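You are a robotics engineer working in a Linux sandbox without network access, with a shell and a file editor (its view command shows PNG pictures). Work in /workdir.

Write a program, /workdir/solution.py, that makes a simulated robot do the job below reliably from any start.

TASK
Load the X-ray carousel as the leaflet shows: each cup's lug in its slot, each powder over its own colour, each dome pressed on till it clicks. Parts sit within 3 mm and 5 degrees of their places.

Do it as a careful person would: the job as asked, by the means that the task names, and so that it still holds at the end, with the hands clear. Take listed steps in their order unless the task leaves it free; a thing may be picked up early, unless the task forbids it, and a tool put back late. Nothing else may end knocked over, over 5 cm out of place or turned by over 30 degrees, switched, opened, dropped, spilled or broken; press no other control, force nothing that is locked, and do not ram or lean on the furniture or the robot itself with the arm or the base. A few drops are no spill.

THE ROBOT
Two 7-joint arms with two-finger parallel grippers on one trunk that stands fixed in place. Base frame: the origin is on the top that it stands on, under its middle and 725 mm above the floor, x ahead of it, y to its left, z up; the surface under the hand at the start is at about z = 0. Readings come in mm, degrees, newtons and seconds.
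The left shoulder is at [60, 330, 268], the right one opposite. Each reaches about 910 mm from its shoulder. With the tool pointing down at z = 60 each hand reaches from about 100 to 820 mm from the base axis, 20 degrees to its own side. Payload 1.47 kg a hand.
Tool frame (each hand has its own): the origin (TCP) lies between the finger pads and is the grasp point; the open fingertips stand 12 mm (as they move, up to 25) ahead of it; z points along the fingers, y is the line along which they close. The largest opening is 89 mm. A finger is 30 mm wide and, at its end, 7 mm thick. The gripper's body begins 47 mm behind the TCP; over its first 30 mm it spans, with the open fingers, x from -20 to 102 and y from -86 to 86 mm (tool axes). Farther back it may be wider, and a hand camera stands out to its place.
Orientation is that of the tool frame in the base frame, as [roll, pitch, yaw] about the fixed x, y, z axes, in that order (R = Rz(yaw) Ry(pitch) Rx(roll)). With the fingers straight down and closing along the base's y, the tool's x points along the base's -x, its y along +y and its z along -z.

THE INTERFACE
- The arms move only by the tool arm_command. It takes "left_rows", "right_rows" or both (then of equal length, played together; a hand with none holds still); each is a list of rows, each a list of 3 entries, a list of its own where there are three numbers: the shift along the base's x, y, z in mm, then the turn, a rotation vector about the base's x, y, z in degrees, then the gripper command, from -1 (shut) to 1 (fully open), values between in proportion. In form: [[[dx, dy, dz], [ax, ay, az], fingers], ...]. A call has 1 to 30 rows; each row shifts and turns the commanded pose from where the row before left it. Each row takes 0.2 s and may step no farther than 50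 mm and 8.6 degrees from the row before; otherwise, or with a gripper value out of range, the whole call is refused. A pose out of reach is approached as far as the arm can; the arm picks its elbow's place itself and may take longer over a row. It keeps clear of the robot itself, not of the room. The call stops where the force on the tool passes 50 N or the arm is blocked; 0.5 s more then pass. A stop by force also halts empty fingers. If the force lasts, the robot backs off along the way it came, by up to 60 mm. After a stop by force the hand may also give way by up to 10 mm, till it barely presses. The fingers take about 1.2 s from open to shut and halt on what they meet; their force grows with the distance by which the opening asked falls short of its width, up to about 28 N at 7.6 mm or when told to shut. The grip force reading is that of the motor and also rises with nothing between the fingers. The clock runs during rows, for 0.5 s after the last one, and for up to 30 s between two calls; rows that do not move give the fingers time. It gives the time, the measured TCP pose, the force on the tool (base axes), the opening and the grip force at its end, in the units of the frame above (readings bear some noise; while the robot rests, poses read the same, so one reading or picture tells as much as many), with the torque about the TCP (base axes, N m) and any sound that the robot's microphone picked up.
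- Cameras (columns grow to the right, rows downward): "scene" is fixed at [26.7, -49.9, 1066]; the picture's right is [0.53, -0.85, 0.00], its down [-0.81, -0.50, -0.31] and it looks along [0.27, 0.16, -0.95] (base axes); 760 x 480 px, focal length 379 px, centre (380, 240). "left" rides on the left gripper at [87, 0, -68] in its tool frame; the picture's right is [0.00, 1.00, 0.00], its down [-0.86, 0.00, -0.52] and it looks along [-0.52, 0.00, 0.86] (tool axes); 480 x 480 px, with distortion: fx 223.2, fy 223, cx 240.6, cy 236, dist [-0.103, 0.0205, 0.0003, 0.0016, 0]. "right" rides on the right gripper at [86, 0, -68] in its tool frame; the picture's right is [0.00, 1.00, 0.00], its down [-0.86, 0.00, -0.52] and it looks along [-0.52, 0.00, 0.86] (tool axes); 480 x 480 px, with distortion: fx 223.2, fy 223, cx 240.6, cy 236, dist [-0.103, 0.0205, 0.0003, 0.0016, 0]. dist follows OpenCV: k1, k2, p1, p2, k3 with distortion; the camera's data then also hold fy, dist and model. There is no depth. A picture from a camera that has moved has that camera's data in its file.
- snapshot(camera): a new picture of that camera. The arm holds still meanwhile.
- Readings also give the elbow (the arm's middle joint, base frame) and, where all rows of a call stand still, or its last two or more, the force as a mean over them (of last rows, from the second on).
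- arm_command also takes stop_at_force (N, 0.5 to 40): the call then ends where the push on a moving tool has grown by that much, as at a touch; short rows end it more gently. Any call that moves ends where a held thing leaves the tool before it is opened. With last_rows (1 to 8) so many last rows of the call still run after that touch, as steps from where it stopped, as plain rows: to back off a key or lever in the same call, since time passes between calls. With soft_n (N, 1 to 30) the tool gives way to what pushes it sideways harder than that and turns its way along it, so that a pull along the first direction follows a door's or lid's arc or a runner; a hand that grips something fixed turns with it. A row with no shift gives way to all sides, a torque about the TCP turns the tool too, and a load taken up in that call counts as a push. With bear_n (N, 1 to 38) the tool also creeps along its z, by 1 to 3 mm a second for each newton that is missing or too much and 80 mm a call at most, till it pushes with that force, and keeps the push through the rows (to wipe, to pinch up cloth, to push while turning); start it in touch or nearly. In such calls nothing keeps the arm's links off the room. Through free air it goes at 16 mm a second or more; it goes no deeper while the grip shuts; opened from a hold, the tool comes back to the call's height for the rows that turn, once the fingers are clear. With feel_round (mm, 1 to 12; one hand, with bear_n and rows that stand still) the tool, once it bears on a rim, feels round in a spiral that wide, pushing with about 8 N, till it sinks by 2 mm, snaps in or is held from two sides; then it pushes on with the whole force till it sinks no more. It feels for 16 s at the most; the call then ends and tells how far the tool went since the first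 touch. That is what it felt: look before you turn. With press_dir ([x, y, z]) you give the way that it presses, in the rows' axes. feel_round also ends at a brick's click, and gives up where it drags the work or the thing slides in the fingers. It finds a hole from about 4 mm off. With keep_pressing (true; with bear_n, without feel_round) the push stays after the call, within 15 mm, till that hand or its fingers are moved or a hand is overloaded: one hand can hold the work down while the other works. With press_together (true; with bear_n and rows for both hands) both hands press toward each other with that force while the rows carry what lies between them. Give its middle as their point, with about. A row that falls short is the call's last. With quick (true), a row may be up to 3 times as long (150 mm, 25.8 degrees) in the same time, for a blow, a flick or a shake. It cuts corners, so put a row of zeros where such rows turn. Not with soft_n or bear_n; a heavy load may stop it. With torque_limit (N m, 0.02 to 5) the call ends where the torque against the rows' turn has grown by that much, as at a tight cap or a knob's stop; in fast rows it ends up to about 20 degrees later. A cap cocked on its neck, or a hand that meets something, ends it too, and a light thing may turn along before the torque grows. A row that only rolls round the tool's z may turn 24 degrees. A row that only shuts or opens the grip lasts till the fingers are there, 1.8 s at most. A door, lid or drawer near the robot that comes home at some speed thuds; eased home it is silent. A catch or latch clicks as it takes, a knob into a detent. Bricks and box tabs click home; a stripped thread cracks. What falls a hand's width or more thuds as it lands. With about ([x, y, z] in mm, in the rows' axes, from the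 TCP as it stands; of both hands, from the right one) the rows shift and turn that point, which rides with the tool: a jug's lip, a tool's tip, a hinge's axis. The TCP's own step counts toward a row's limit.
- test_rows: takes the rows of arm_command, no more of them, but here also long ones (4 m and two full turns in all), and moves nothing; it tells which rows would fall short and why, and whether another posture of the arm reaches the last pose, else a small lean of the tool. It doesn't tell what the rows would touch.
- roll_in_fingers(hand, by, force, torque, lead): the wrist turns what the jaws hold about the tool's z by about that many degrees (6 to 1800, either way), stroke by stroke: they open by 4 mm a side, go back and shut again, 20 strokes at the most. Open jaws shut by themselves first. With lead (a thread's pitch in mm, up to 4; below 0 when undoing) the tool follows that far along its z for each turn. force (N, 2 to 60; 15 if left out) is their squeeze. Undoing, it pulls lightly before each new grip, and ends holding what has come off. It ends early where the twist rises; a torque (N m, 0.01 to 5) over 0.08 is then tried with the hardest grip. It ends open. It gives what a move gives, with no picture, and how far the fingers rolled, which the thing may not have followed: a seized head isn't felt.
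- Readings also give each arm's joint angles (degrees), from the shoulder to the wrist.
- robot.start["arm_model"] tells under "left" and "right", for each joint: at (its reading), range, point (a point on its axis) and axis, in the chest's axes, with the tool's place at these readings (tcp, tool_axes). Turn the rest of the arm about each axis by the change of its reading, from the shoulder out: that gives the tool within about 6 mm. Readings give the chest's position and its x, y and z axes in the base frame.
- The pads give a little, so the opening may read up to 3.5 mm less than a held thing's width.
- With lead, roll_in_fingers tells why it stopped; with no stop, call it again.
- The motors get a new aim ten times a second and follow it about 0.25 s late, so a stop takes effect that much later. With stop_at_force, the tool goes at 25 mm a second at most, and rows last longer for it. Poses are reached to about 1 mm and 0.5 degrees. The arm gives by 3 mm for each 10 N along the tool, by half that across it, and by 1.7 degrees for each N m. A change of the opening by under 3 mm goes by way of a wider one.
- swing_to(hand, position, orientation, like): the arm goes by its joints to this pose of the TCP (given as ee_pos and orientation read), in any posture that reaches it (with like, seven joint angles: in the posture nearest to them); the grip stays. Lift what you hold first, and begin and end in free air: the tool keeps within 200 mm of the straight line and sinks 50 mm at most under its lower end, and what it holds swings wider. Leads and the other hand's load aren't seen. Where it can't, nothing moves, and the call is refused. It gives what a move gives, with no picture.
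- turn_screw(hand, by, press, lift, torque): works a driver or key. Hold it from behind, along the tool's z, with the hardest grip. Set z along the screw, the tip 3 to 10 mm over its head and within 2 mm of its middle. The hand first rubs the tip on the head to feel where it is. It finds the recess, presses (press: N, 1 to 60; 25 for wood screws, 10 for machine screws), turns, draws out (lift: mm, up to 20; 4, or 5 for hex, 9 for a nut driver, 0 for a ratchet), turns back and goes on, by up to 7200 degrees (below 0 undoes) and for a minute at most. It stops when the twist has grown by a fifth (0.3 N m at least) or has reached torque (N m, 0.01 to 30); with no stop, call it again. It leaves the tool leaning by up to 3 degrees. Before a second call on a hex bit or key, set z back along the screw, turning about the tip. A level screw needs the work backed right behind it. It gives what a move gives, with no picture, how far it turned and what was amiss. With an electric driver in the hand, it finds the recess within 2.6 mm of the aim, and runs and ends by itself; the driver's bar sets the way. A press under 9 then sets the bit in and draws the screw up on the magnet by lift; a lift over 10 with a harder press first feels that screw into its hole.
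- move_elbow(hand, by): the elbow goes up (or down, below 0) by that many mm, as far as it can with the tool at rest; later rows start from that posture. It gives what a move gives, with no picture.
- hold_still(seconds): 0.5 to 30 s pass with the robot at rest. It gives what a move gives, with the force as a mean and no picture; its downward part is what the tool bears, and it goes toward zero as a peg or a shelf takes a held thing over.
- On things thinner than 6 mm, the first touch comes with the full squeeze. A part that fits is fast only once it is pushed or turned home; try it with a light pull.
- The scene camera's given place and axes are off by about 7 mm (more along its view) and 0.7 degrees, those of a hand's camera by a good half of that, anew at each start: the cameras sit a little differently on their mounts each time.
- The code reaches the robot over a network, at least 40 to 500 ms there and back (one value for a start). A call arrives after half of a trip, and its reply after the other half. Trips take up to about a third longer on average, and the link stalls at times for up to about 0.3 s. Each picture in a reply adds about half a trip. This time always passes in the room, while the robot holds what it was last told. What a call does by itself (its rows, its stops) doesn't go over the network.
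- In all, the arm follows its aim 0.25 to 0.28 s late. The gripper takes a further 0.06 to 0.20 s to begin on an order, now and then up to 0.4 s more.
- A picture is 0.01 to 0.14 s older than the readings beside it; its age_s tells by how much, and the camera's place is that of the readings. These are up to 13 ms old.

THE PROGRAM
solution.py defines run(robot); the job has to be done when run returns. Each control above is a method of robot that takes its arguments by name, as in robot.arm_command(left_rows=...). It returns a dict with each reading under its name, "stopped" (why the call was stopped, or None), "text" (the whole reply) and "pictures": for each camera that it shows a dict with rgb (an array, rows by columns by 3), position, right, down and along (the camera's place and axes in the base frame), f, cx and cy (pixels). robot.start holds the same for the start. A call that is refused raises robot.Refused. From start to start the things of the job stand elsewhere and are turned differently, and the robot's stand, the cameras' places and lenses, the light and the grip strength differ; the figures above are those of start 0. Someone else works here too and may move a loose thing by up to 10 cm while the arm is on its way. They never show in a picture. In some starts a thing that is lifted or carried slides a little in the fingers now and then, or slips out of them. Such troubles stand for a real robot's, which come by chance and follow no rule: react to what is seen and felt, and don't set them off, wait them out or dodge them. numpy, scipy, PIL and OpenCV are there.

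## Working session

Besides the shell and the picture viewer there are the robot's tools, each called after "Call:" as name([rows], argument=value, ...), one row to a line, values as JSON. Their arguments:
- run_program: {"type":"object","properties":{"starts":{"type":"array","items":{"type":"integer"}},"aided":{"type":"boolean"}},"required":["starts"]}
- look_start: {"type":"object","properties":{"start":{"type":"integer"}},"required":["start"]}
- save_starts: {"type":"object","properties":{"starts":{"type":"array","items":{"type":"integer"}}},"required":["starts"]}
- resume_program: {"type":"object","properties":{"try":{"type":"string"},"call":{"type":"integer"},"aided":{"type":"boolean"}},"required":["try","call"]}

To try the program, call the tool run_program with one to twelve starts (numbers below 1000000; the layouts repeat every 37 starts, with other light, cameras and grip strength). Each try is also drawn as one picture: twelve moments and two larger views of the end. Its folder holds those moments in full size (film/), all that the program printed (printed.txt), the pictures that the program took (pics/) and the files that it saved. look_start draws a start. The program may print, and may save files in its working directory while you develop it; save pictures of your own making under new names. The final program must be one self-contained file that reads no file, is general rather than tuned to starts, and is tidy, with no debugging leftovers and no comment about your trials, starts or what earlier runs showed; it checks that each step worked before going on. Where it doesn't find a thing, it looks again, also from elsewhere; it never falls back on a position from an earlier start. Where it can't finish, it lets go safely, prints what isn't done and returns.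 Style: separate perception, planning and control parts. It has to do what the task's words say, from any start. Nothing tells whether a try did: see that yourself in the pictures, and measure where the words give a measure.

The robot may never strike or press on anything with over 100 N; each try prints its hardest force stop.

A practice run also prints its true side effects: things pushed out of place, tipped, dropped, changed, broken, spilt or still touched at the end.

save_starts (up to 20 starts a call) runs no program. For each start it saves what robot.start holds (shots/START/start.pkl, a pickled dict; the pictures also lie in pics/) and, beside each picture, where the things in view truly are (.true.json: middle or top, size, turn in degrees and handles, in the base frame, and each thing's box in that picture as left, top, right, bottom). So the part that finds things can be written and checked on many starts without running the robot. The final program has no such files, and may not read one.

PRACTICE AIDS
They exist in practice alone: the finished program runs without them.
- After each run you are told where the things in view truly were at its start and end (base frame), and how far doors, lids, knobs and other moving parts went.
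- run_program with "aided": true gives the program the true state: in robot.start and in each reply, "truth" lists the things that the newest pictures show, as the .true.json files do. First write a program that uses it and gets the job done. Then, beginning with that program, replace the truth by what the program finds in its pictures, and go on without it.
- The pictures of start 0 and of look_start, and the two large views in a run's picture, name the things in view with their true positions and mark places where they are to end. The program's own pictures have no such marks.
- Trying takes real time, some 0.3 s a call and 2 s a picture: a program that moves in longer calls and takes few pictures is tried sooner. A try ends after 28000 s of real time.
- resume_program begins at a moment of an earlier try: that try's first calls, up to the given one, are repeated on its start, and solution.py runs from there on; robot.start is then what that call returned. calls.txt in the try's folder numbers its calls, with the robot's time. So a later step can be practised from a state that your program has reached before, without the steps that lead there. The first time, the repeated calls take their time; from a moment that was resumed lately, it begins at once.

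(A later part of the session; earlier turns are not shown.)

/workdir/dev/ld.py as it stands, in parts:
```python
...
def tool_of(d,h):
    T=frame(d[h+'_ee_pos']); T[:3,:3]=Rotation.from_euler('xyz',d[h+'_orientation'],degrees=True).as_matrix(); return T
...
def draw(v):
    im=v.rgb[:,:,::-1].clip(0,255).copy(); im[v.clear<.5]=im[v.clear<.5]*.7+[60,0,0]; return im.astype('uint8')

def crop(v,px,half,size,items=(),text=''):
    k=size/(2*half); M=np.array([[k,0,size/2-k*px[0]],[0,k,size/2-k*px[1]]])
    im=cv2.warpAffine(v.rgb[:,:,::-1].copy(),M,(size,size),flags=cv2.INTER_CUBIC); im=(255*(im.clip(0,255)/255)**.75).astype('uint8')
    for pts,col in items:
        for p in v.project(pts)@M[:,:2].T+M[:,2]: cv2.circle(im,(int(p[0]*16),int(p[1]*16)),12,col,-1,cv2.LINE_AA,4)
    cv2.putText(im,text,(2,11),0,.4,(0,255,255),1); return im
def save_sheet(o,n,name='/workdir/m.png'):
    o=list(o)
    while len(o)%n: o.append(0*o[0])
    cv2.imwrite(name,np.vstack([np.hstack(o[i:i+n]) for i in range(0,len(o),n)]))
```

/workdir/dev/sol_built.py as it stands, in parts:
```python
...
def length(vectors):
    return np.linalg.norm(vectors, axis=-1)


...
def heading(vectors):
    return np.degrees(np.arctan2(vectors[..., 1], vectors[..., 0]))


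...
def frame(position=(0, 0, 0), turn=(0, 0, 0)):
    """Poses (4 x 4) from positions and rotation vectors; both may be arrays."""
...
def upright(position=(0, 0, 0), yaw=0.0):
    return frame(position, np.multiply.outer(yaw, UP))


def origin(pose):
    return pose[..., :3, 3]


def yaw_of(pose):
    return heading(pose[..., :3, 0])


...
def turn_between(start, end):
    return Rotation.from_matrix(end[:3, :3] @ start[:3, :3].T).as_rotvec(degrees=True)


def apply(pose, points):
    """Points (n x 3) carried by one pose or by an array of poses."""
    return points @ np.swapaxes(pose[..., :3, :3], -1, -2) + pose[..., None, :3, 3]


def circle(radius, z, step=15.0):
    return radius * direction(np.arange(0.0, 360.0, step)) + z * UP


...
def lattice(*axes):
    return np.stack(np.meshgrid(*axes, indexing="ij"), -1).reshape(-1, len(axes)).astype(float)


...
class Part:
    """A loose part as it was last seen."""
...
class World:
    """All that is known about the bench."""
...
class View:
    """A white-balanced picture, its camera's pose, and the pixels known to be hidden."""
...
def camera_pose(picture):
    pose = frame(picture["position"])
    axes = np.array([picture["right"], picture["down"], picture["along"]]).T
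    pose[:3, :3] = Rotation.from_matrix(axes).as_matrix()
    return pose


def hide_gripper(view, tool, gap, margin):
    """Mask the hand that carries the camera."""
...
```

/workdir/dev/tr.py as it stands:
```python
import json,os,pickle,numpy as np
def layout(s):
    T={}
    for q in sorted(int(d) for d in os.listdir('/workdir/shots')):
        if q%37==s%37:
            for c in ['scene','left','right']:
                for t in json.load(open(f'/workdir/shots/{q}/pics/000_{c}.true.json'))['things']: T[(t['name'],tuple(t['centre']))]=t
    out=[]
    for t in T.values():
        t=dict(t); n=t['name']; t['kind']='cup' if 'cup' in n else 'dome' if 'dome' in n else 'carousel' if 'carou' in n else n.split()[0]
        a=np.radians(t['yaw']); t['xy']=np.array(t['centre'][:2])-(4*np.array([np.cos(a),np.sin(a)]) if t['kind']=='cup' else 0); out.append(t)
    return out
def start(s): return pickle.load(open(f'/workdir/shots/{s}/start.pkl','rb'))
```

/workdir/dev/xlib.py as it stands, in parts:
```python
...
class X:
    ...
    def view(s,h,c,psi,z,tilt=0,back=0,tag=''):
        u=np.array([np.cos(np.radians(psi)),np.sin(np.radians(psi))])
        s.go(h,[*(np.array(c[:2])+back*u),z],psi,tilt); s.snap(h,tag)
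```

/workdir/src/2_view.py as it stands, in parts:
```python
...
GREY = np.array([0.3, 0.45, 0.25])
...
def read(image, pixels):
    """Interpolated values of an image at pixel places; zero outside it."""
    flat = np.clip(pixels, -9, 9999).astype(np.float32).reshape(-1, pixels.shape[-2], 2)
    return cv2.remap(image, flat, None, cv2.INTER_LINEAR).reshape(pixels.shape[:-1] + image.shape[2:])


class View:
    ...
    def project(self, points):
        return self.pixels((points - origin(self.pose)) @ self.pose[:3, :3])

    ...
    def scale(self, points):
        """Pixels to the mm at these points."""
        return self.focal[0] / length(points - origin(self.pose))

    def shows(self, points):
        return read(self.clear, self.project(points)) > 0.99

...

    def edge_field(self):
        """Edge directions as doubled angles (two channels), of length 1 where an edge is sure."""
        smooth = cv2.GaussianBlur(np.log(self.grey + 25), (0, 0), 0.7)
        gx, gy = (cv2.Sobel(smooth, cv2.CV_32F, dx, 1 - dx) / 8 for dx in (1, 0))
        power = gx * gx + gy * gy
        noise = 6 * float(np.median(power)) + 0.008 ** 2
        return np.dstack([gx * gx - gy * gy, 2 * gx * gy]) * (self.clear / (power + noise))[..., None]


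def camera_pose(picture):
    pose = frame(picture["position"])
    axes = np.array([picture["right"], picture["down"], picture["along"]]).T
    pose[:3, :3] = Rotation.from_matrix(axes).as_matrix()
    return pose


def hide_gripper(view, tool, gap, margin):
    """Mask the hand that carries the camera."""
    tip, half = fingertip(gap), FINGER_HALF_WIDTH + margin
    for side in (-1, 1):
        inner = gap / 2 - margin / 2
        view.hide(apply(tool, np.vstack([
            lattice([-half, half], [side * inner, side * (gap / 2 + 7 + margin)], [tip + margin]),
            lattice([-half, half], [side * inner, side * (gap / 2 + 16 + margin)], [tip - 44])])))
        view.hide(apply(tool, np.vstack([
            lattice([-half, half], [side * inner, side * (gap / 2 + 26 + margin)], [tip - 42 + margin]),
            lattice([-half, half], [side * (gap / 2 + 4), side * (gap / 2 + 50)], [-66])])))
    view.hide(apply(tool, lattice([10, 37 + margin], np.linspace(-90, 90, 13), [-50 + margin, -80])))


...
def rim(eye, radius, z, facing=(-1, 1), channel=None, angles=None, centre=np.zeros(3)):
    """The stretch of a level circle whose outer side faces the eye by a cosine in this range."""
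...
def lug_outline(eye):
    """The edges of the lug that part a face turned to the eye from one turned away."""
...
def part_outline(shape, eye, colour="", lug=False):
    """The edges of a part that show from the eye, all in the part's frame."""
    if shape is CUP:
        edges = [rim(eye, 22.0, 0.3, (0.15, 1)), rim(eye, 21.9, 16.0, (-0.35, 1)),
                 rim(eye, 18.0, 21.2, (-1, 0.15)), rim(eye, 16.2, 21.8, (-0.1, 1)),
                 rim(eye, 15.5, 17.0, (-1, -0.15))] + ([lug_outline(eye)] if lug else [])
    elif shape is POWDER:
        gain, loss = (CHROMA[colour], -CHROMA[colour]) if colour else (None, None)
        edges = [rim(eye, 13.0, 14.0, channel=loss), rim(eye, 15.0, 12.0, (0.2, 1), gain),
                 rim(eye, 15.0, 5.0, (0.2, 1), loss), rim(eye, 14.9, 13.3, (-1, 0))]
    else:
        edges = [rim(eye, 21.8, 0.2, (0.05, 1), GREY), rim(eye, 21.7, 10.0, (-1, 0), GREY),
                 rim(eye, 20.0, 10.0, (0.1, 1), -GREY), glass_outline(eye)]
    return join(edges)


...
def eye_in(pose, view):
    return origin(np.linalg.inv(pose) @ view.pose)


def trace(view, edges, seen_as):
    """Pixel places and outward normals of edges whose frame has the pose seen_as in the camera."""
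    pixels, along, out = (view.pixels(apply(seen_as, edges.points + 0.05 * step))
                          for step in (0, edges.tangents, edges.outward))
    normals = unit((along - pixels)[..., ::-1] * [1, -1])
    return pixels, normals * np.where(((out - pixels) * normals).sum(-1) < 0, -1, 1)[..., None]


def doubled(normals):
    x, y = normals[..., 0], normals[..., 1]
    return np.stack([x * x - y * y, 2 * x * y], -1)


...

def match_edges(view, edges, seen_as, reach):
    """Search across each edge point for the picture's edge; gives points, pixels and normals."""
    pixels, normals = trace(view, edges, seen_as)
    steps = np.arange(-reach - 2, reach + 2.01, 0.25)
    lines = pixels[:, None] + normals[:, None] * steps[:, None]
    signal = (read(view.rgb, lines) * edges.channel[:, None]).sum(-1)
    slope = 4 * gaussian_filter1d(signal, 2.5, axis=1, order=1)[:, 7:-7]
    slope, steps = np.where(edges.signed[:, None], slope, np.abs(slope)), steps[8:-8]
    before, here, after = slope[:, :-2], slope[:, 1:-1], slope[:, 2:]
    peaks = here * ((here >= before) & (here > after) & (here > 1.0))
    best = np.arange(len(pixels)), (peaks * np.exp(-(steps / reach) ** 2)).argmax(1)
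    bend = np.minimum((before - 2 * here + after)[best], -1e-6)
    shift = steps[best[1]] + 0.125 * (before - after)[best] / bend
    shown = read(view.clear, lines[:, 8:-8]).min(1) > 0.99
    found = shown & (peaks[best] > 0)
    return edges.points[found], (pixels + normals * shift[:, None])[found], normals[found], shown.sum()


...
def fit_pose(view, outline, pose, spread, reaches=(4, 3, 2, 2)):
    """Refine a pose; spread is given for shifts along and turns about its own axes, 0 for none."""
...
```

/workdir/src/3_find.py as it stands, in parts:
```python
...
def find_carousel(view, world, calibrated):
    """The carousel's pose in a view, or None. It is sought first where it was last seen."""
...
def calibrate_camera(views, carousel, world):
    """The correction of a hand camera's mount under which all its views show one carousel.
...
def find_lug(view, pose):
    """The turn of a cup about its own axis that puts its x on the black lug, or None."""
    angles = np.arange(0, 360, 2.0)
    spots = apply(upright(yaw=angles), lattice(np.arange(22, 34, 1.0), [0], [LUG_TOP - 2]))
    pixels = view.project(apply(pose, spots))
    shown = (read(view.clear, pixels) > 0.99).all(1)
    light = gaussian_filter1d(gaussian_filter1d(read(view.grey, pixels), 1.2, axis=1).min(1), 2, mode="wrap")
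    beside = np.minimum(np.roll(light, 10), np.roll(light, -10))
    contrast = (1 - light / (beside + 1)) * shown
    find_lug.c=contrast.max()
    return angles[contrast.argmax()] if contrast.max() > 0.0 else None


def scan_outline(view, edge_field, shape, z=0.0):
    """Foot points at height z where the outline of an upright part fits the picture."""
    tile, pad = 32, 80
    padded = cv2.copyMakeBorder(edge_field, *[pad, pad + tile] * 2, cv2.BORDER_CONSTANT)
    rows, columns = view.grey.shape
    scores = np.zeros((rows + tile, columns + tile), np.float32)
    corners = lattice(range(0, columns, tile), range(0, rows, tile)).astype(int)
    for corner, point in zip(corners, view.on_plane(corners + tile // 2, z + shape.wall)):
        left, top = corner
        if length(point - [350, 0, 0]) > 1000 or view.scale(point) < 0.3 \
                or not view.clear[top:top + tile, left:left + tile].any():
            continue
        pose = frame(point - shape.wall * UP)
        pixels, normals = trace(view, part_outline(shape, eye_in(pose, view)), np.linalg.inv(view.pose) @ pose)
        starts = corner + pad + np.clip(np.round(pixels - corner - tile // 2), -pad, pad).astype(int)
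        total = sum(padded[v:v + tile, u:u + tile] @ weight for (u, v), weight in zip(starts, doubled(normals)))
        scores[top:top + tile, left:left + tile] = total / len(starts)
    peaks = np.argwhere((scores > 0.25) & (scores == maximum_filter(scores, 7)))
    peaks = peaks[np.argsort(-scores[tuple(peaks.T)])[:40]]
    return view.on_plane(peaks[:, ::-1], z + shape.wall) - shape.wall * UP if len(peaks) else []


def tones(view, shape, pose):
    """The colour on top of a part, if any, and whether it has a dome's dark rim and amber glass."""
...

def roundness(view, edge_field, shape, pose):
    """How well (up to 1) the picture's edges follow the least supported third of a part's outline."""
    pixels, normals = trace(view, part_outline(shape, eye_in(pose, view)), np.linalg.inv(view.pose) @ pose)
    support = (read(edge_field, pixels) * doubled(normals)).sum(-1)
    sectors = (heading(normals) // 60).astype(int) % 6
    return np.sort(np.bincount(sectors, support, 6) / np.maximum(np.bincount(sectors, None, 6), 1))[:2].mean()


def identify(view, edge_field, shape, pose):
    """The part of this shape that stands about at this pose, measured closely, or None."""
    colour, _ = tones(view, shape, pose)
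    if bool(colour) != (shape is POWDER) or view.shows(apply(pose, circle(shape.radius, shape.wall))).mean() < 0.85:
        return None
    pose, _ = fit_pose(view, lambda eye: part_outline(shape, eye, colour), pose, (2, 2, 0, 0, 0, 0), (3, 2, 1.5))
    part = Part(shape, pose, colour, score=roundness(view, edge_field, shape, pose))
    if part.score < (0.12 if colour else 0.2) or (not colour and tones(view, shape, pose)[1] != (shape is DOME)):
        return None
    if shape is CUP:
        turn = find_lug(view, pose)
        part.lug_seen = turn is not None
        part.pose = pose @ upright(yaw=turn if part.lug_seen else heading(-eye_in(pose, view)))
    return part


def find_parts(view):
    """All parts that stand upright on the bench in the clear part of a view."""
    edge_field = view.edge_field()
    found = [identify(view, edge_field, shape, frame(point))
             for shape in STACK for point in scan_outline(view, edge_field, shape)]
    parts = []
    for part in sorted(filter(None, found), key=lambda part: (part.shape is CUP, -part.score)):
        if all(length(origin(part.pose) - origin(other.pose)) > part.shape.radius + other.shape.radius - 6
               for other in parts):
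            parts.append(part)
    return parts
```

```bash
cd /workdir; sed -i '/find_lug.c=contrast.max()/d; s/if contrast.max() > 0.0 else None/if contrast.max() > 0.24 else None/' src/3_find.py
cd dev; cat > cu.py <<'EOF'
from ld import *
def shots(r): return pickle.load(open(f'/workdir/runs/{r}/shots.pkl','rb'))
def mount0(s): return np.linalg.inv(tool_of(s['last'],s['cam']))@camera_pose(s['pic'])
def mkview(s,M,margin=2):
    T=tool_of(s['last'],s['cam']); v=View(s['pic'],T@M); hide_gripper(v,T,s['last'][s['cam']+'_finger_gap'],margin); v.tool=T; return v
def truths(s):
    out=[]
    for t in s['read'].get('truth') or []:
        t=dict(t); n=t['name']; t['kind']='cup' if 'cup' in n else 'dome' if 'dome' in n else 'carousel' if 'carou' in n else n.split()[0]
        a=np.radians(t['yaw']); t['xy']=np.array(t['centre'][:2])-(4*np.array([np.cos(a),np.sin(a)]) if t['kind']=='cup' else 0); out.append(t)
    return out
def calib(S,idx):
    M=mount0(S[idx[0]]); vs=[mkview(S[i],M,6) for i in idx]; w=World(); c=find_carousel(vs[0],w,False); r=calibrate_camera(vs,c,w); return M@r[0],r[1],r[0]
EOF
cat > t6.py <<'EOF'
from cu import *
A=shots('004_start3'); B=shots('005_start3')
for S_,idx in ((A,range(7)),(A,[0,1,2]),(A,[1,3,5]),(A,[2,4,6]),(A,[0,3,4]),(B,[14,15,16])):
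    t0=time.time(); M,c,k=calib(S_,list(idx)); print(origin(M),turn_between(np.eye(4),k),origin(c),yaw_of(c).round(2),f'{time.time()-t0:.1f}')
print([(origin(tool_of(s['last'],'right')).round(),yaw_of(tool_of(s['last'],'right')).round()) for s in A[:7]+B[14:17]])
print([t for t in truths(A[0]) if t['kind']=='carousel'],[t for t in truths(B[14]) if t['kind']=='carousel'])
M,c,k=calib(A,list(range(7))); np.save('M3.npy',M)
o=[draw(mkview(B[i],M)) for i in (8,9,20,31,39,18)]
save_sheet(o,3)
EOF
python3 t6.py
```

```text
[ 90.02  -3.05 -71.72] [-0.28  0.41 -0.51] [ 183.71 -144.52    0.  ] -41.19 0.4
[ 89.9   -2.12 -71.63] [-0.23  0.03 -0.05] [ 183.39 -143.66    0.  ] -41.73 0.2
[ 90.3   -2.19 -71.72] [-0.33  0.13  0.2 ] [ 183.46 -143.47    0.  ] -41.91 0.2
[ 90.15  -2.94 -71.53] [-0.39  0.37 -0.31] [ 183.6  -144.27    0.  ] -41.33 0.2
[ 89.85  -2.51 -71.71] [-0.26  0.11  0.17] [ 183.44 -143.55    0.  ] -41.93 0.2
[ 90.67  -2.19 -71.65] [-0.43  0.02  0.15] [ 268.72 -117.46    0.  ] -46.04 0.2
[(array([ 288., -116.,   69.]), np.float64(180.0)), (array([ 284., -132.,  121.]), np.float64(135.0)), (array([ 268., -137.,   71.]), np.float64(90.0)), (array([ 250., -117.,   70.]), np.float64(0.0)), (array([ 255., -104.,  151.]), np.float64(-45.0)), (array([269., -97.,  70.]), np.float64(-90.0)), (array([ 289., -139.,   80.]), np.float64(-44.0)), (array([252., -89., 121.]), np.float64(-60.0)), (array([ 243., -133.,   80.]), np.float64(30.0)), (array([ 284., -142.,  121.]), np.float64(120.0))]
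[{'name': 'sample carousel', 'centre': [184.0, -144.0, 19.0], 'size': [176.0, 176.0, 38.0], 'yaw': -87.0, 'tilt': 0, 'foot_top_z': [0.0, 38.0], 'kind': 'carousel', 'xy': array([ 184., -144.])}] [{'name': 'sample carousel', 'centre': [269.0, -117.0, 19.0], 'size': [176.0, 176.0, 38.0], 'yaw': -91.0, 'tilt': 0, 'foot_top_z': [0.0, 38.0], 'kind': 'carousel', 'xy': array([ 269., -117.])}]
```

View /workdir/m.png

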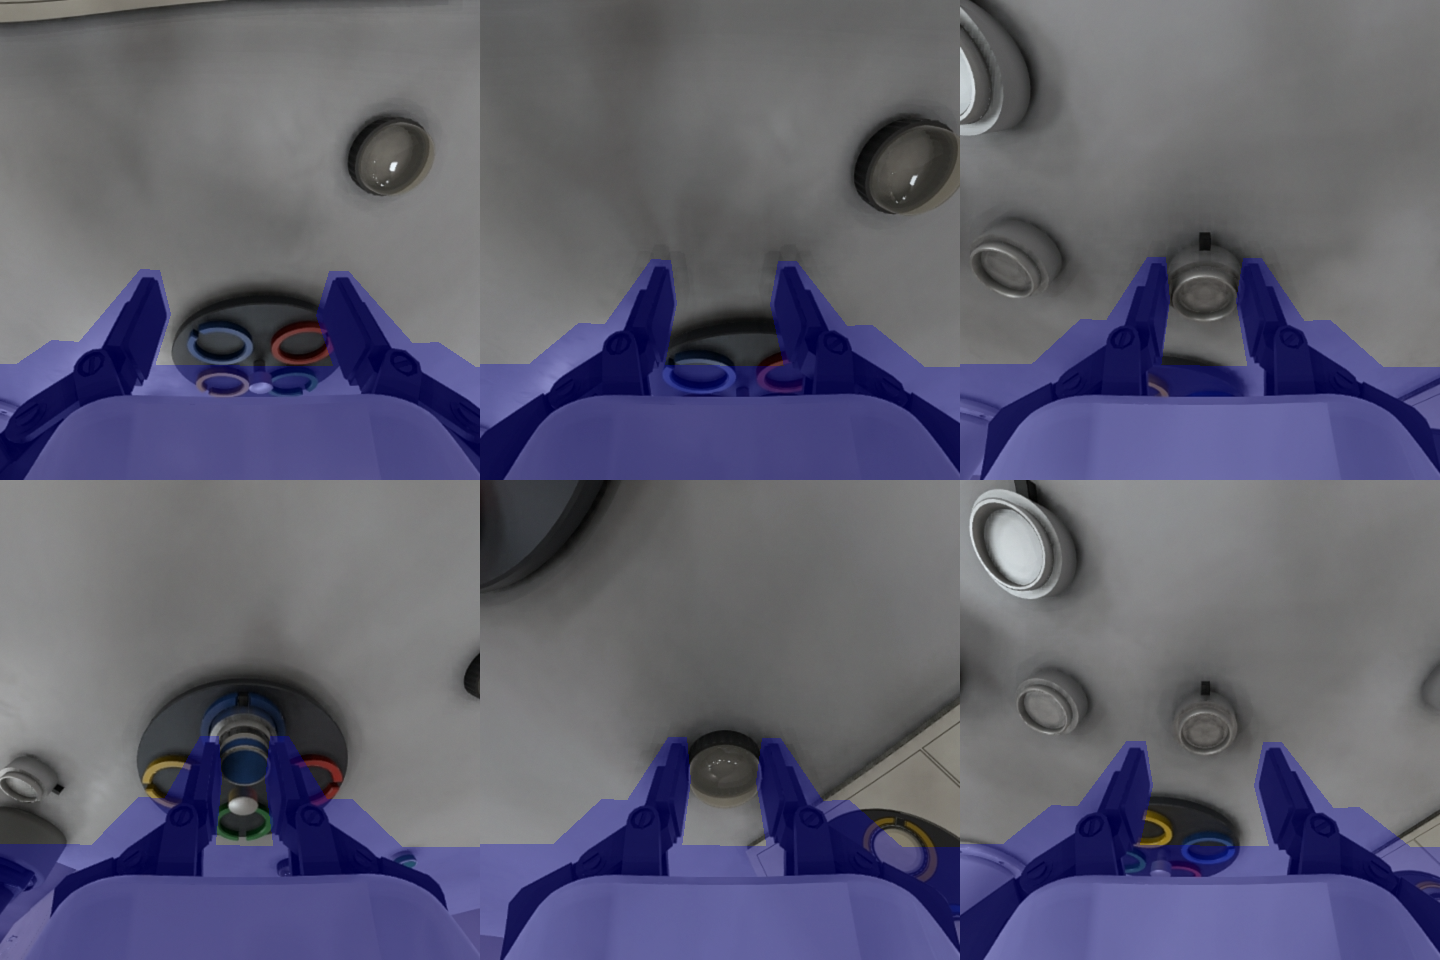

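```bash
cd /workdir; sed -i 's/lattice(\[10, 37 + margin\], np.linspace(-90, 90, 13), \[-50 + margin, -80\])/lattice([10, 35 + margin], np.linspace(-90, 90, 13), [-53 + margin, -80])/' src/2_view.py; cd dev; cat > t7.py <<'EOF'
from cu import *
A=shots('004_start3'); B=shots('005_start3')
for S_,idx in ((A,range(7)),(A,[0,1,2]),(A,[1,3,5]),(A,[2,4,6]),(A,[0,3,4]),(B,[14,15,16])):
    M,c,k=calib(S_,list(idx)); print(apply(np.load('M3.npy')@np.linalg.inv(M),np.array([[0,0,25],[0,0,90.]])).ravel())
M=np.load('M3.npy'); o=[]
for S_,idx in ((A,[7,8,9,10,11]),(B,[18,19,20,28,29,30,37,38,39])):
    for i in idx:
        s=S_[i]; v=mkview(s,M); 
        for p in find_parts(v):
            if length(origin(p.pose)[:2]-origin(v.tool)[:2])>110: continue
            T=truths(s); t=min(T,key=lambda t:length(t['xy']-origin(p.pose)[:2]))
            print(i,s['tag'],p,origin(p.pose)[:2],origin(p.pose)[:2]-t['xy'],t['kind'],round(p.score,2),(yaw_of(p.pose).round(),t['yaw']) if p.lug_seen else '')
            o.append(crop(v,v.project(origin(p.pose)+10*UP),38*v.scale(origin(p.pose)),260,[(apply(p.pose,part_outline(p.shape,eye_in(p.pose,v),lug=True).points),(0,0,255))],f'{i} {p}'))
save_sheet(o[:20],5)
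EOF
python3 t7.py
```

```text
[-0. -0. 25.  0. -0. 90.]
[ 0.06  0.13 24.82  0.01  0.23 89.82]
[-0.04  0.32 25.09  0.01  0.33 90.09]
[-0.06  0.08 24.87 -0.01  0.07 89.87]
[ 0.18  0.44 24.95  0.15  0.34 89.95]
[-0.34  0.42 25.18 -0.16  0.5  90.18]
7 blue blue powder [ 388.76 -345.96] [0.76 0.04] blue 0.87 
8 blue blue powder [ 388.58 -346.03] [ 0.58 -0.03] blue 0.72 
9 blue blue powder [ 388.85 -345.57] [0.85 0.43] blue 0.67 
10 dome dome [ 467.16 -182.55] [0.16 0.45] dome 0.46 
11 dome dome [ 466.96 -182.57] [-0.04  0.43] dome 0.5 
18 cup cup [125.96  25.15] [1.75 2.16] cup 0.56 
18 cup cup [224.75  60.87] [-2.13  3.4 ] cup 0.5 (np.float64(114.0), 118.0)
19 cup cup [226.77  61.25] [-0.1   3.79] cup 0.5 (np.float64(118.0), 118.0)
19 cup cup [126.35  23.58] [2.14 0.59] cup 0.38 (np.float64(-148.0), -93.0)
20 cupheld cup [126.11  23.43] [1.9  0.43] cup 0.46 (np.float64(-146.0), -93.0)
28 pow blue powder [ 388.7  -346.78] [ 0.7  -0.78] blue 0.88 
29 pow blue powder [ 388.8  -346.67] [ 0.8  -0.67] blue 0.67 
37 dome dome [ 467.25 -183.11] [ 0.25 -0.11] dome 0.73 
38 dome dome [ 467.39 -182.74] [0.39 0.26] dome 0.55 
```

View /workdir/m.png

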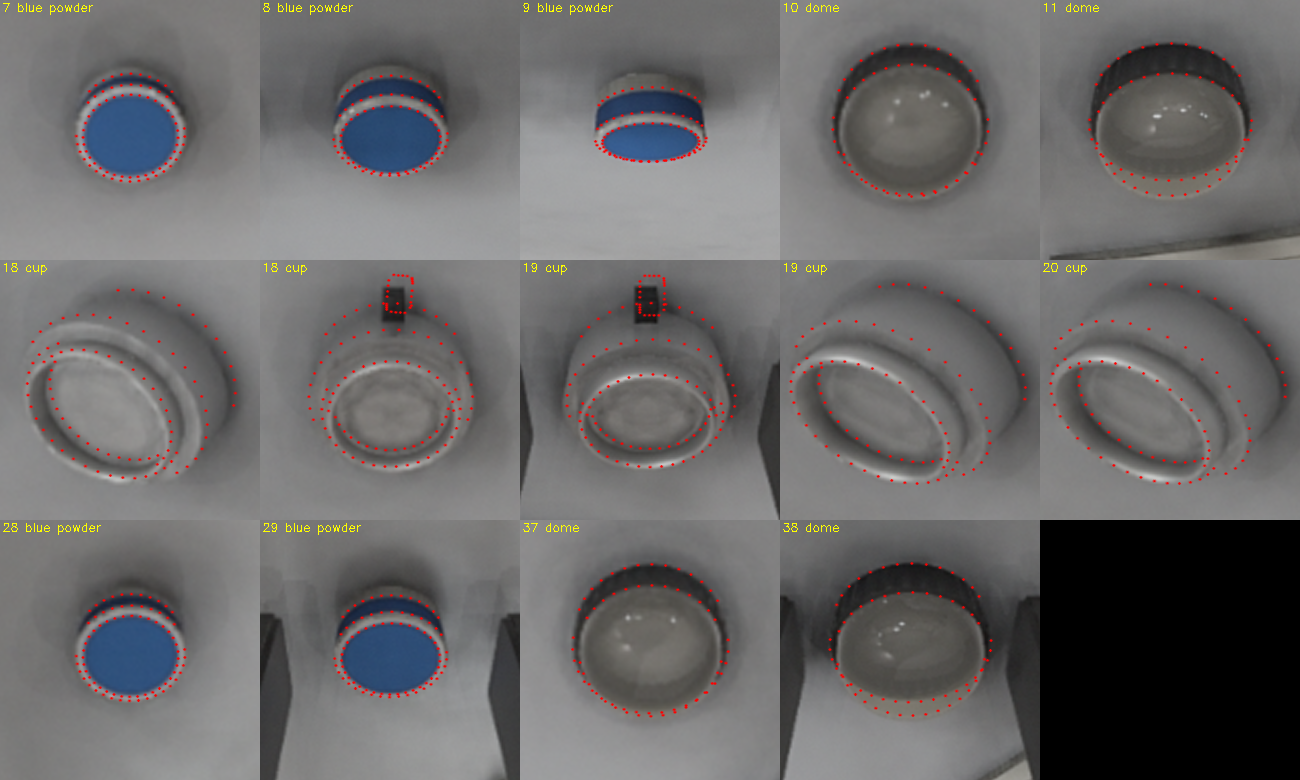

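```bash
cd /workdir/dev; cat > t8.py <<'EOF'
from cu import *
A=shots('004_start3'); B=shots('005_start3'); C=shots('007_start40'); D=shots('007_start77')
M=np.load('M3.npy'); o=[]
def stretch(im):
    g=im.astype(float); lo,hi=np.percentile(g,[8,99.8]); return ((g-lo*.8)/(hi-lo*.8)*255).clip(0,255).astype('uint8')
for S_,idx in ((B,[18,19,21,22]),(A,[14,15,16,17]),(C,[1]),(D,[1,3]),(B,[25])):
    for i in idx:
        s=S_[i]; v=mkview(s,M if S_ is B else mount0(s))
        t=min([t for t in truths(s) if t['kind']=='cup'],key=lambda t:length(t['xy']-origin(v.tool)[:2]))
        P=upright([*t['xy'],t['foot_top_z'][0]],t['yaw'])
        o.append(stretch(crop(v,v.project(origin(P)+10*UP),33*v.scale(origin(P)),330,[],f'{i}')))
save_sheet(o,4)
EOF
python3 t8.py
```

```text
(no output)
```

View /workdir/m.png

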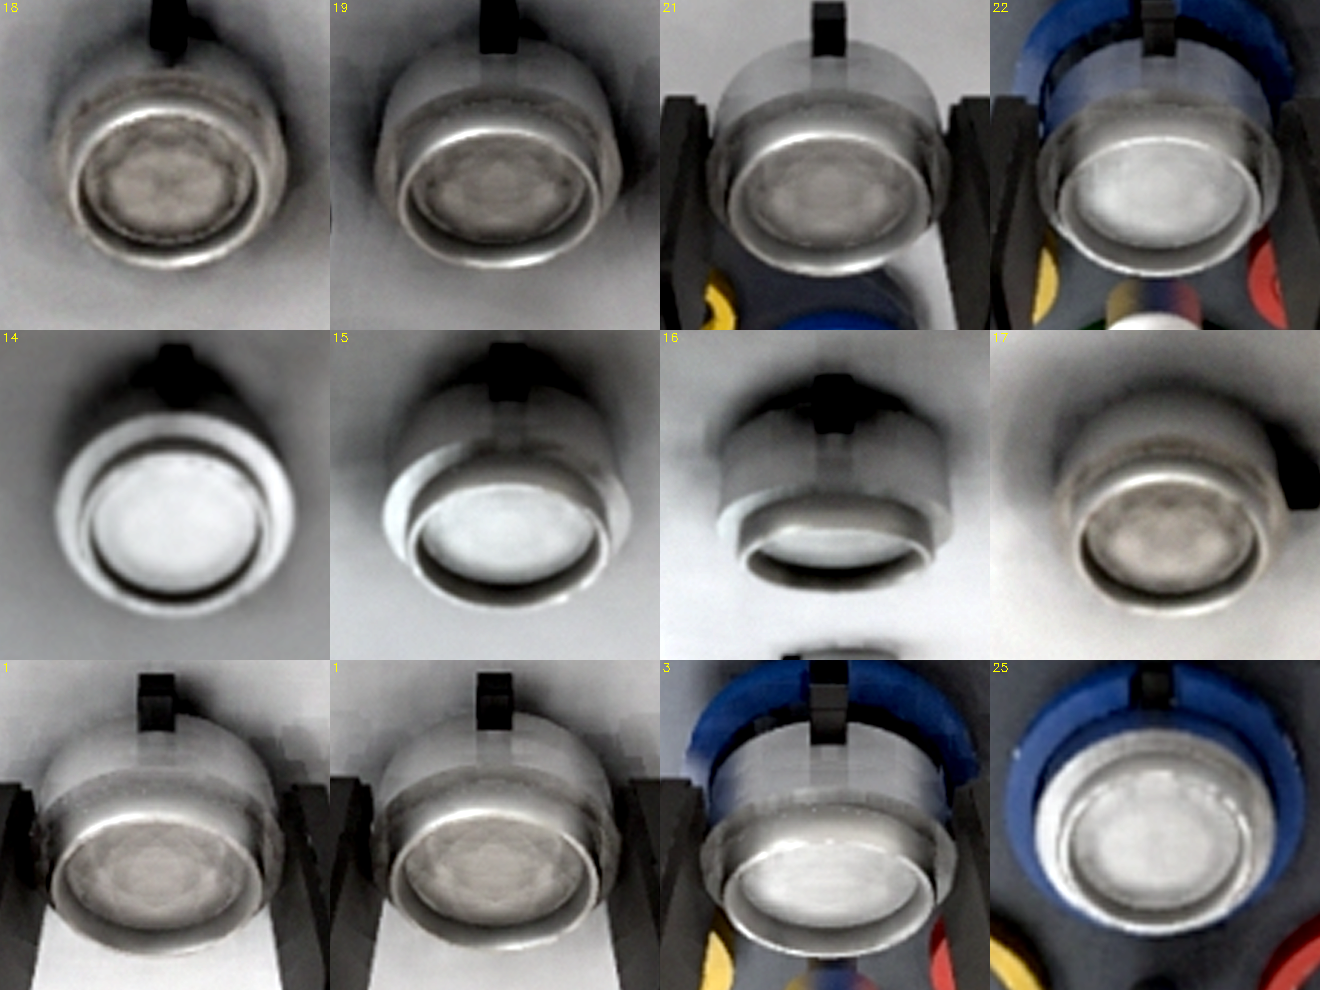

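```bash
cd /workdir; python3 - <<'EOF'
s=open('src/2_view.py').read()
i=s.index('    def edge_field(self):'); j=s.index('def camera_pose')
s=s[:i]+'''    def edge_field(self, faint=0.008):
        """The slope of lightness at each pixel, scaled to length 1 where it is well over faint."""
        smooth = cv2.GaussianBlur(np.log(self.grey + 25), (0, 0), 0.7)
        slope = np.dstack([cv2.Sobel(smooth, cv2.CV_32F, dx, 1 - dx) / 8 for dx in (1, 0)])
        power = (slope * slope).sum(2)
        return slope * (self.clear / np.sqrt(power + 6 * float(np.median(power)) + faint ** 2))[..., None]


'''+s[j:]
s=s.replace('''        edges = [rim(eye, 22.0, 0.3, (0.15, 1)), rim(eye, 21.9, 16.0, (-0.35, 1)),
                 rim(eye, 18.0, 21.2, (-1, 0.15)), rim(eye, 16.2, 21.8, (-0.1, 1)),
                 rim(eye, 15.5, 17.0, (-1, -0.15))] + ([lug_outline(eye)] if lug else [])''','''        edges = [rim(eye, 22.0, 0.3, (0.15, 1)), rim(eye, 21.9, 16.0, (-0.35, 1)),
                 rim(eye, 18.0, 21.2, (-1, 0.15)), rim(eye, 16.2, 21.6, channel=GREY),
                 rim(eye, 15.5, 17.0, (-1, -0.15), -GREY)] + ([lug_outline(eye)] if lug else [])''')
i=s.index('def doubled('); j=s.index('def match_edges')
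s=s[:i]+'''def doubled(vectors):
    """Plane vectors with their angles doubled, so that opposite ones become the same."""
    x, y = vectors[..., 0], vectors[..., 1]
    return np.stack([x * x - y * y, 2 * x * y], -1)


def support(view, edge_field, edges, poses):
    """How well (-1 to 1) the picture's edges follow each outline point at each pose; and the normals."""
    pixels, normals = trace(view, edges, np.linalg.inv(view.pose) @ poses)
    slope = read(edge_field, pixels)
    across = (slope * normals).sum(-1)
    return across * np.where(edges.signed, np.abs(across), across) + across ** 2 - length(slope) ** 2, normals


def best_pose(view, edges, poses):
    """The one of these poses at which an outline fits the picture best."""
    return poses[support(view, view.edge_field(0.04), edges, poses)[0].mean(-1).argmax()]


'''+s[j:]
open('src/2_view.py','w').write(s)
s=open('src/3_find.py').read()
s=s.replace('cv2.copyMakeBorder(edge_field,','cv2.copyMakeBorder(doubled(edge_field),')
i=s.index('def roundness('); j=s.index('def find_parts')
s=s[:i]+'''def roundness(view, edge_field, shape, pose):
    """How well (up to 1) the picture's edges follow the least supported third of a part's outline."""
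    scores, normals = support(view, edge_field, part_outline(shape, eye_in(pose, view)), pose)
    sectors = (heading(normals) // 60).astype(int) % 6
    return np.sort(np.bincount(sectors, scores, 6) / np.maximum(np.bincount(sectors, None, 6), 1))[:2].mean()


def centre_cup(view, pose):
    """A cup's rims are faint and alike, so try the places around; gives the best and whether the lug shows."""
    shifts = frame(lattice(*[np.arange(-6, 6.1, 0.6)] * 2, [0]))
    pose = best_pose(view, part_outline(CUP, eye_in(pose, view)), pose @ shifts)
    turn = find_lug(view, pose)
    if turn is None:
        return pose @ upright(yaw=heading(-eye_in(pose, view))), False
    pose = pose @ upright(yaw=turn)
    moves = lattice(*[np.arange(-3, 3.1, 0.6)] * 2, [0], np.arange(-9, 9.1, 1.5))
    outline = part_outline(CUP, eye_in(pose, view), lug=True)
    return best_pose(view, outline, pose @ upright(moves[:, :3], moves[:, 3])), True


def identify(view, edge_field, shape, pose):
    """The part of this shape that stands about at this pose, measured closely, or None."""
    colour, _ = tones(view, shape, pose)
    if bool(colour) != (shape is POWDER) or roundness(view, edge_field, shape, pose) < -0.15 \\
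            or view.shows(apply(pose, circle(shape.radius, shape.wall))).mean() < 0.85:
        return None
    pose, lug = centre_cup(view, pose) if shape is CUP else (pose, False)
    pose, _ = fit_pose(view, lambda eye: part_outline(shape, eye, colour, lug), pose,
                       (2, 2, 0, 0, 0, 4 * lug), (1.5, 1.5) if shape is CUP else (3, 2, 1.5))
    score = roundness(view, edge_field, shape, pose)
    if score < (0.12 if colour else 0.2) or (not colour and tones(view, shape, pose)[1] != (shape is DOME)):
        return None
    return Part(shape, pose, colour, lug, score)


'''+s[j:]
open('src/3_find.py','w').write(s)
EOF
cd dev; python3 t7.py | tail -n +7;  python3 -c "import ld"; (OMP_NUM_THREADS=1 python3 t2.py 0 20 & sleep 2; OMP_NUM_THREADS=1 python3 t2.py 20 40; wait); cp ../m.png ../m2.png; python3 t2b.py
```

```text
7 blue blue powder [ 388.76 -345.96] [0.76 0.04] blue 0.79 
8 blue blue powder [ 388.58 -346.03] [ 0.58 -0.03] blue 0.59 
9 blue blue powder [ 388.85 -345.57] [0.85 0.43] blue 0.65 
11 dome cup [ 455.8  -180.97] [-11.2    2.03] dome 0.36 (np.float64(47.0), 180.0)
28 pow blue powder [ 388.7  -346.78] [ 0.7  -0.78] blue 0.84 
29 pow blue powder [ 388.8  -346.67] [ 0.8  -0.67] blue 0.61 
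38 dome cup [ 459.74 -174.85] [-7.26  8.15] dome 0.34 
scene cup true 43 false 0 miss 88 missfull 79
   T score [0.21 0.21 0.22 0.26] err [11.86 22.4  33.2 ]
   lug none 8 [ 1.3   2.41  4.38 70.5 ]
scene dome true 8 false 0 miss 109 missfull 99
   T score [0.21 0.21 0.22 0.25] err [ 8.   14.99 15.01]
scene pow true 107 false 1 miss 19 missfull 14
   T score [0.16 0.17 0.22 0.33] err [11.47 24.27 42.66]
   F score [0.18]
hand cup true 64 false 2 miss 83 missfull 66
   T score [0.2  0.2  0.21 0.3 ] err [ 4.65  9.11 16.95]
   F score [0.24 0.2 ]
   lug none 9 [0.61 2.95 5.59 9.84]
hand dome true 19 false 0 miss 121 missfull 107
   T score [0.21 0.22 0.23 0.49] err [3.35 6.39 9.33]
hand pow true 126 false 3 miss 20 missfull 9
   T score [0.15 0.17 0.26 0.47] err [ 5.06  8.72 15.59]
   F score [0.2  0.15 0.15]
dt [1.07 3.44]
```

View /workdir/m2.png

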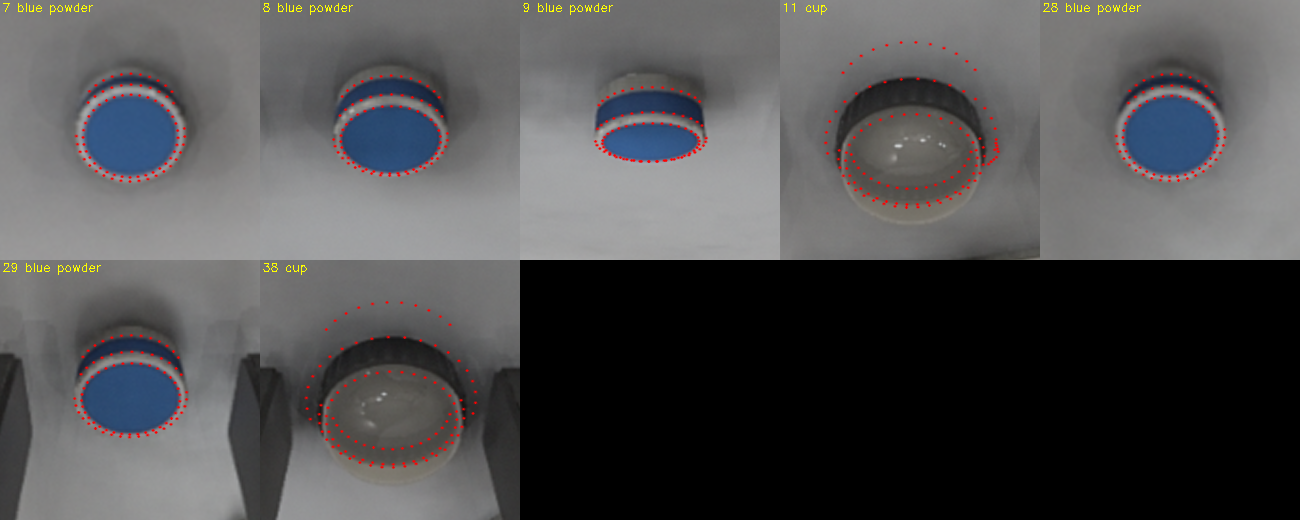

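```bash
cd /workdir; python3 - <<'EOF'
s=open('src/2_view.py').read()
i=s.index('def support('); j=s.index('def match_edges')
s=s[:i]+'''def best_pose(view, edges, poses):
    """The one of these poses at which the picture's edges follow an outline best."""
    pixels, normals = trace(view, edges, np.linalg.inv(view.pose) @ poses)
    slope = read(view.edge_field(faint=0.04), pixels)
    across = (slope * normals).sum(-1)
    astray = length(slope) ** 2 - across ** 2
    return poses[(across * np.where(edges.signed, np.abs(across), across) - astray).sum(-1).argmax()]


'''+s[j:]
s=s.replace('def edge_field(self, faint=0.008)','def edge_field(self, faint)')
open('src/2_view.py','w').write(s)
s=open('src/3_find.py').read()
s=s.replace('cv2.copyMakeBorder(doubled(edge_field),','cv2.copyMakeBorder(edge_field,')
s=s.replace('''    scores, normals = support(view, edge_field, part_outline(shape, eye_in(pose, view)), pose)
''','''    pixels, normals = trace(view, part_outline(shape, eye_in(pose, view)), np.linalg.inv(view.pose) @ pose)
    scores = (read(edge_field, pixels) * doubled(normals)).sum(-1)
''')
s=s.replace("edge_field = view.edge_field()","edge_field = doubled(view.edge_field(faint=0.008))")
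s=s.replace("roundness(view, edge_field, shape, pose) < -0.15","roundness(view, edge_field, shape, pose) < 0.1")
open('src/3_find.py','w').write(s)
EOF
cd dev; python3 t7.py | tail -n +7;  python3 -c "import ld"; (OMP_NUM_THREADS=1 python3 t2.py 0 20 & sleep 2; OMP_NUM_THREADS=1 python3 t2.py 20 40; wait); cp ../m.png ../m2.png; python3 t2b.py
```

```text
7 blue blue powder [ 388.76 -345.96] [0.76 0.04] blue 0.87 
8 blue blue powder [ 388.58 -346.03] [ 0.58 -0.03] blue 0.72 
9 blue blue powder [ 388.85 -345.57] [0.85 0.43] blue 0.67 
10 dome dome [ 467.16 -182.55] [0.16 0.45] dome 0.46 
11 dome dome [ 466.96 -182.57] [-0.04  0.43] dome 0.5 
18 cup cup [226.13  59.18] [-0.75  1.71] cup 0.37 (np.float64(118.0), 118.0)
19 cup cup [226.58  58.96] [-0.3   1.49] cup 0.64 (np.float64(118.0), 118.0)
19 cup cup [125.57  21.59] [ 1.37 -1.4 ] cup 0.51 (np.float64(-144.0), -93.0)
20 cupheld cup [125.2   21.35] [ 0.99 -1.64] cup 0.48 (np.float64(-155.0), -93.0)
28 pow blue powder [ 388.7  -346.78] [ 0.7  -0.78] blue 0.88 
29 pow blue powder [ 388.8  -346.67] [ 0.8  -0.67] blue 0.67 
37 dome dome [ 467.25 -183.11] [ 0.25 -0.11] dome 0.73 
38 dome dome [ 467.39 -182.74] [0.39 0.26] dome 0.55 
scene cup true 106 false 2 miss 25 missfull 18
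   T score [0.2  0.22 0.24 0.38] err [11.79 22.67 32.89]
   F score [0.25 0.23]
   lug none 21 [ 1.29  4.51  7.14 70.5 ]
scene dome true 104 false 1 miss 14 missfull 6
   T score [0.24 0.56 0.68 0.83] err [12.09 24.   44.56]
   F score [0.22]
scene pow true 112 false 1 miss 14 missfull 9
   T score [0.13 0.18 0.31 0.6 ] err [11.28 24.54 46.5 ]
   F score [0.25]
hand cup true 127 false 2 miss 20 missfull 7
   T score [0.23 0.24 0.3  0.46] err [ 4.34  8.1  21.41]
   F score [0.24 0.23]
   lug none 20 [0.86 4.53 6.27 9.84]
hand dome true 129 false 0 miss 11 missfull 1
   T score [0.29 0.46 0.65 0.85] err [ 4.48  8.46 17.91]
hand pow true 132 false 3 miss 14 missfull 3
   T score [0.19 0.33 0.44 0.7 ] err [ 5.11  8.71 15.59]
   F score [0.27 0.25 0.16]
dt [1.08 2.26]
```

View /workdir/m2.png

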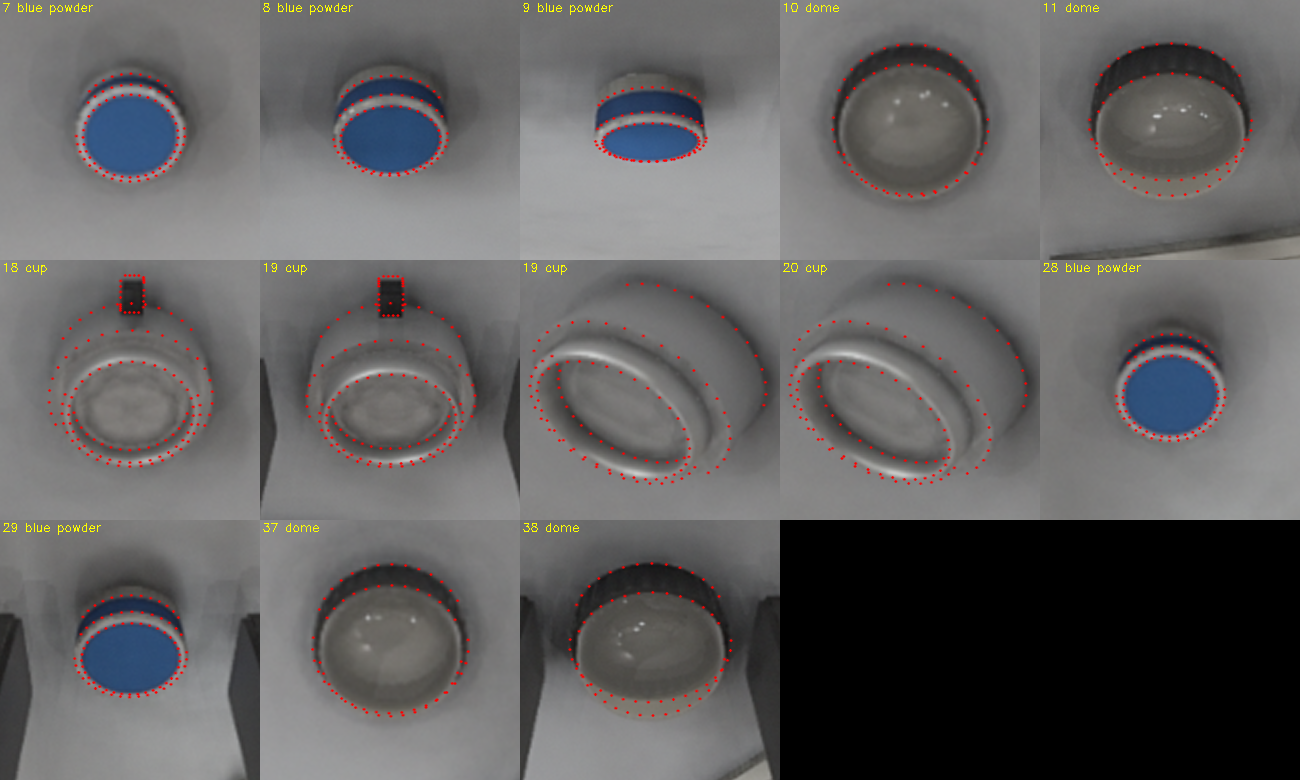

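```bash
cd /workdir; python3 - <<'EOF'
import sys; sys.path.insert(0,'dev')
from tr import *
for s in (0,2,5,8):
    print(s,[(t['kind'],t['xy'].round().tolist(),t['yaw']) for t in layout(s) if t['kind'] in('cup','carousel','leaflet')])
EOF
cat dev/e4.py | head -40
```

```text
0 [('carousel', [272.0, 173.0], -142.0), ('cup', [354.0, 372.0], -8.0), ('cup', [452.0, 370.0], 93.0), ('cup', [236.0, 403.0], -17.0), ('leaflet', [618.0, 120.0], -94.0)]
2 [('carousel', [304.0, -71.0], -79.0), ('cup', [105.0, -175.0], 88.0), ('cup', [187.0, 416.0], -167.0), ('cup', [193.0, 296.0], 166.0), ('cup', [228.0, 81.0], 64.0), ('leaflet', [583.0, -92.0], -85.0)]
5 [('carousel', [346.0, 186.0], -142.0), ('cup', [317.0, 370.0], -45.0), ('cup', [185.0, 663.0], 32.0), ('cup', [172.0, 121.0], 139.0), ('cup', [105.0, 474.0], -4.0), ('leaflet', [628.0, 144.0], -96.0)]
8 [('carousel', [384.0, -230.0], 178.0), ('cup', [134.0, -133.0], 44.0), ('cup', [351.0, 180.0], -65.0), ('cup', [361.0, 308.0], 160.0), ('cup', [102.0, 62.0], -84.0), ('leaflet', [600.0, -115.0], -88.0)]
def U(a): return np.array([np.cos(np.radians(a)),np.sin(np.radians(a))])
def run(robot):
    x=X(robot); h='right'
    def st(tag,ref=(0,0)):
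        l=x.last; print(' ',tag,'t',l['t'],(np.array(l[h+'_ee_pos'])-[*ref,0]).round(1),l[h+'_orientation'],'F',l[h+'_force'],'gap',l[h+'_finger_gap'],[ln[:230] for ln in l['text'].split('\n') if not ln.startswith(('left','right_','right joints','chest','t:','stopped'))])
    def rel(d,n=1,**k): x.last=robot.arm_command(right_rows=[[(np.array(d)/n).tolist(),[0,0,0],x.g[h]]]*n,**k)
    def tr(name,near):
        x.snap('scene','truth'); t=min([t for t in x.truth if name in t['name']],key=lambda t:np.linalg.norm(np.array(t['centre'][:2])-near)); print('TRUTH',name,t['centre'],t['yaw'],t['tilt'],t['foot_top_z']); return t
    x.last=robot.swing_to(hand='left',position=[200,650,300],orientation=[180,0,60],like=[-60,-20,0,130,0,70,0]); print('swing',x.last['t'],x.last['left_joint angles'],x.last['left_ee_pos'])
    x.go(h,[280,-130,100],45); x.grip(h,62)
    t=tr('cup',[225,61]); p=np.array(t['centre'][:2])-4*U(t['yaw'])
    x.go(h,[*p,70],t['yaw']); x.go(h,[*p,31],t['yaw']); x.grip(h,0); z0=x.last[h+'_ee_pos'][2]; st('grip'); x.snap(h,'held'); rel([0,0,60],3)
    c=tr('carousel',[0,0]); C=np.array(c['centre'][:2]); a=c['yaw']+135; ring=C+53*U(a)
    x.go(h,[*ring,90],a)
    def trials(z,L):
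        for off,da,mode in L:
            x.go(h,[*(ring+off),z+10],a+da); st(f'{off} {da} {mode} seat {z:.1f}\n    from',ring)
            if mode=='plain': rel([0,0,-15],10,stop_at_force=10)
            if mode=='bear': rel([0,0,0],10,bear_n=8)
            if mode=='soft': rel([0,0,0],10,bear_n=8,soft_n=1.5)
            if mode=='softstop': rel([0,0,-15],10,stop_at_force=10,soft_n=1.5)
            if mode=='feel': rel([0,0,0],5,bear_n=10,feel_round=4)
            st('  to  ',ring); rel([0,0,10])
        x.snap(h,'held')
    trials(z0+12,[((1.5,0),0,'plain'),((1.5,0),0,'bear'),((0,-1.5),0,'soft'),((-1.5,0),0,'softstop'),((0,0),6,'plain'),((0,0),-9,'bear'),((0,3),0,'feel'),((0,0),0,'bear')])
    rel([0,0,-15],10,stop_at_force=6); x.grip(h,56); rel([0,0,50],3); tr('cup',ring); c=tr('carousel',[0,0])
    t=tr('blue',[0,0]); p=np.array(t['centre'][:2])
    x.go(h,[*p,90],0); x.go(h,[*p,31],0); x.grip(h,0); z0=x.last[h+'_ee_pos'][2]; st('grip'); x.snap(h,'held'); rel([0,0,60],3); x.go(h,[*ring,90],a)
    trials(z0+29,[((1.5,0),0,'plain'),((1.5,0),0,'bear'),((0,-1.5),0,'soft'),((-1.5,0),0,'softstop'),((0,3),0,'feel'),((0,0),0,'bear')])
    rel([0,0,-15],10,stop_at_force=6); x.grip(h,56); rel([0,0,50],3); tr('blue',ring); c=tr('carousel',[0,0])
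    t=tr('dome',[467,-183]); p=np.array(t['centre'][:2])
    x.go(h,[350,-150,100],130);x.go(h,[*p,80],130); x.go(h,[*p,26],130); x.grip(h,0); z0=x.last[h+'_ee_pos'][2]; st('grip'); x.snap(h,'held'); rel([0,0,60],3); x.go(h,[350,-150,100],130); x.go(h,[*ring,90],a)
    trials(z0+28,[((3,0),0,'plain'),((0,2),0,'bear')])
    x.grip(h,56); rel([0,0,50],3); tr('dome',ring)
```

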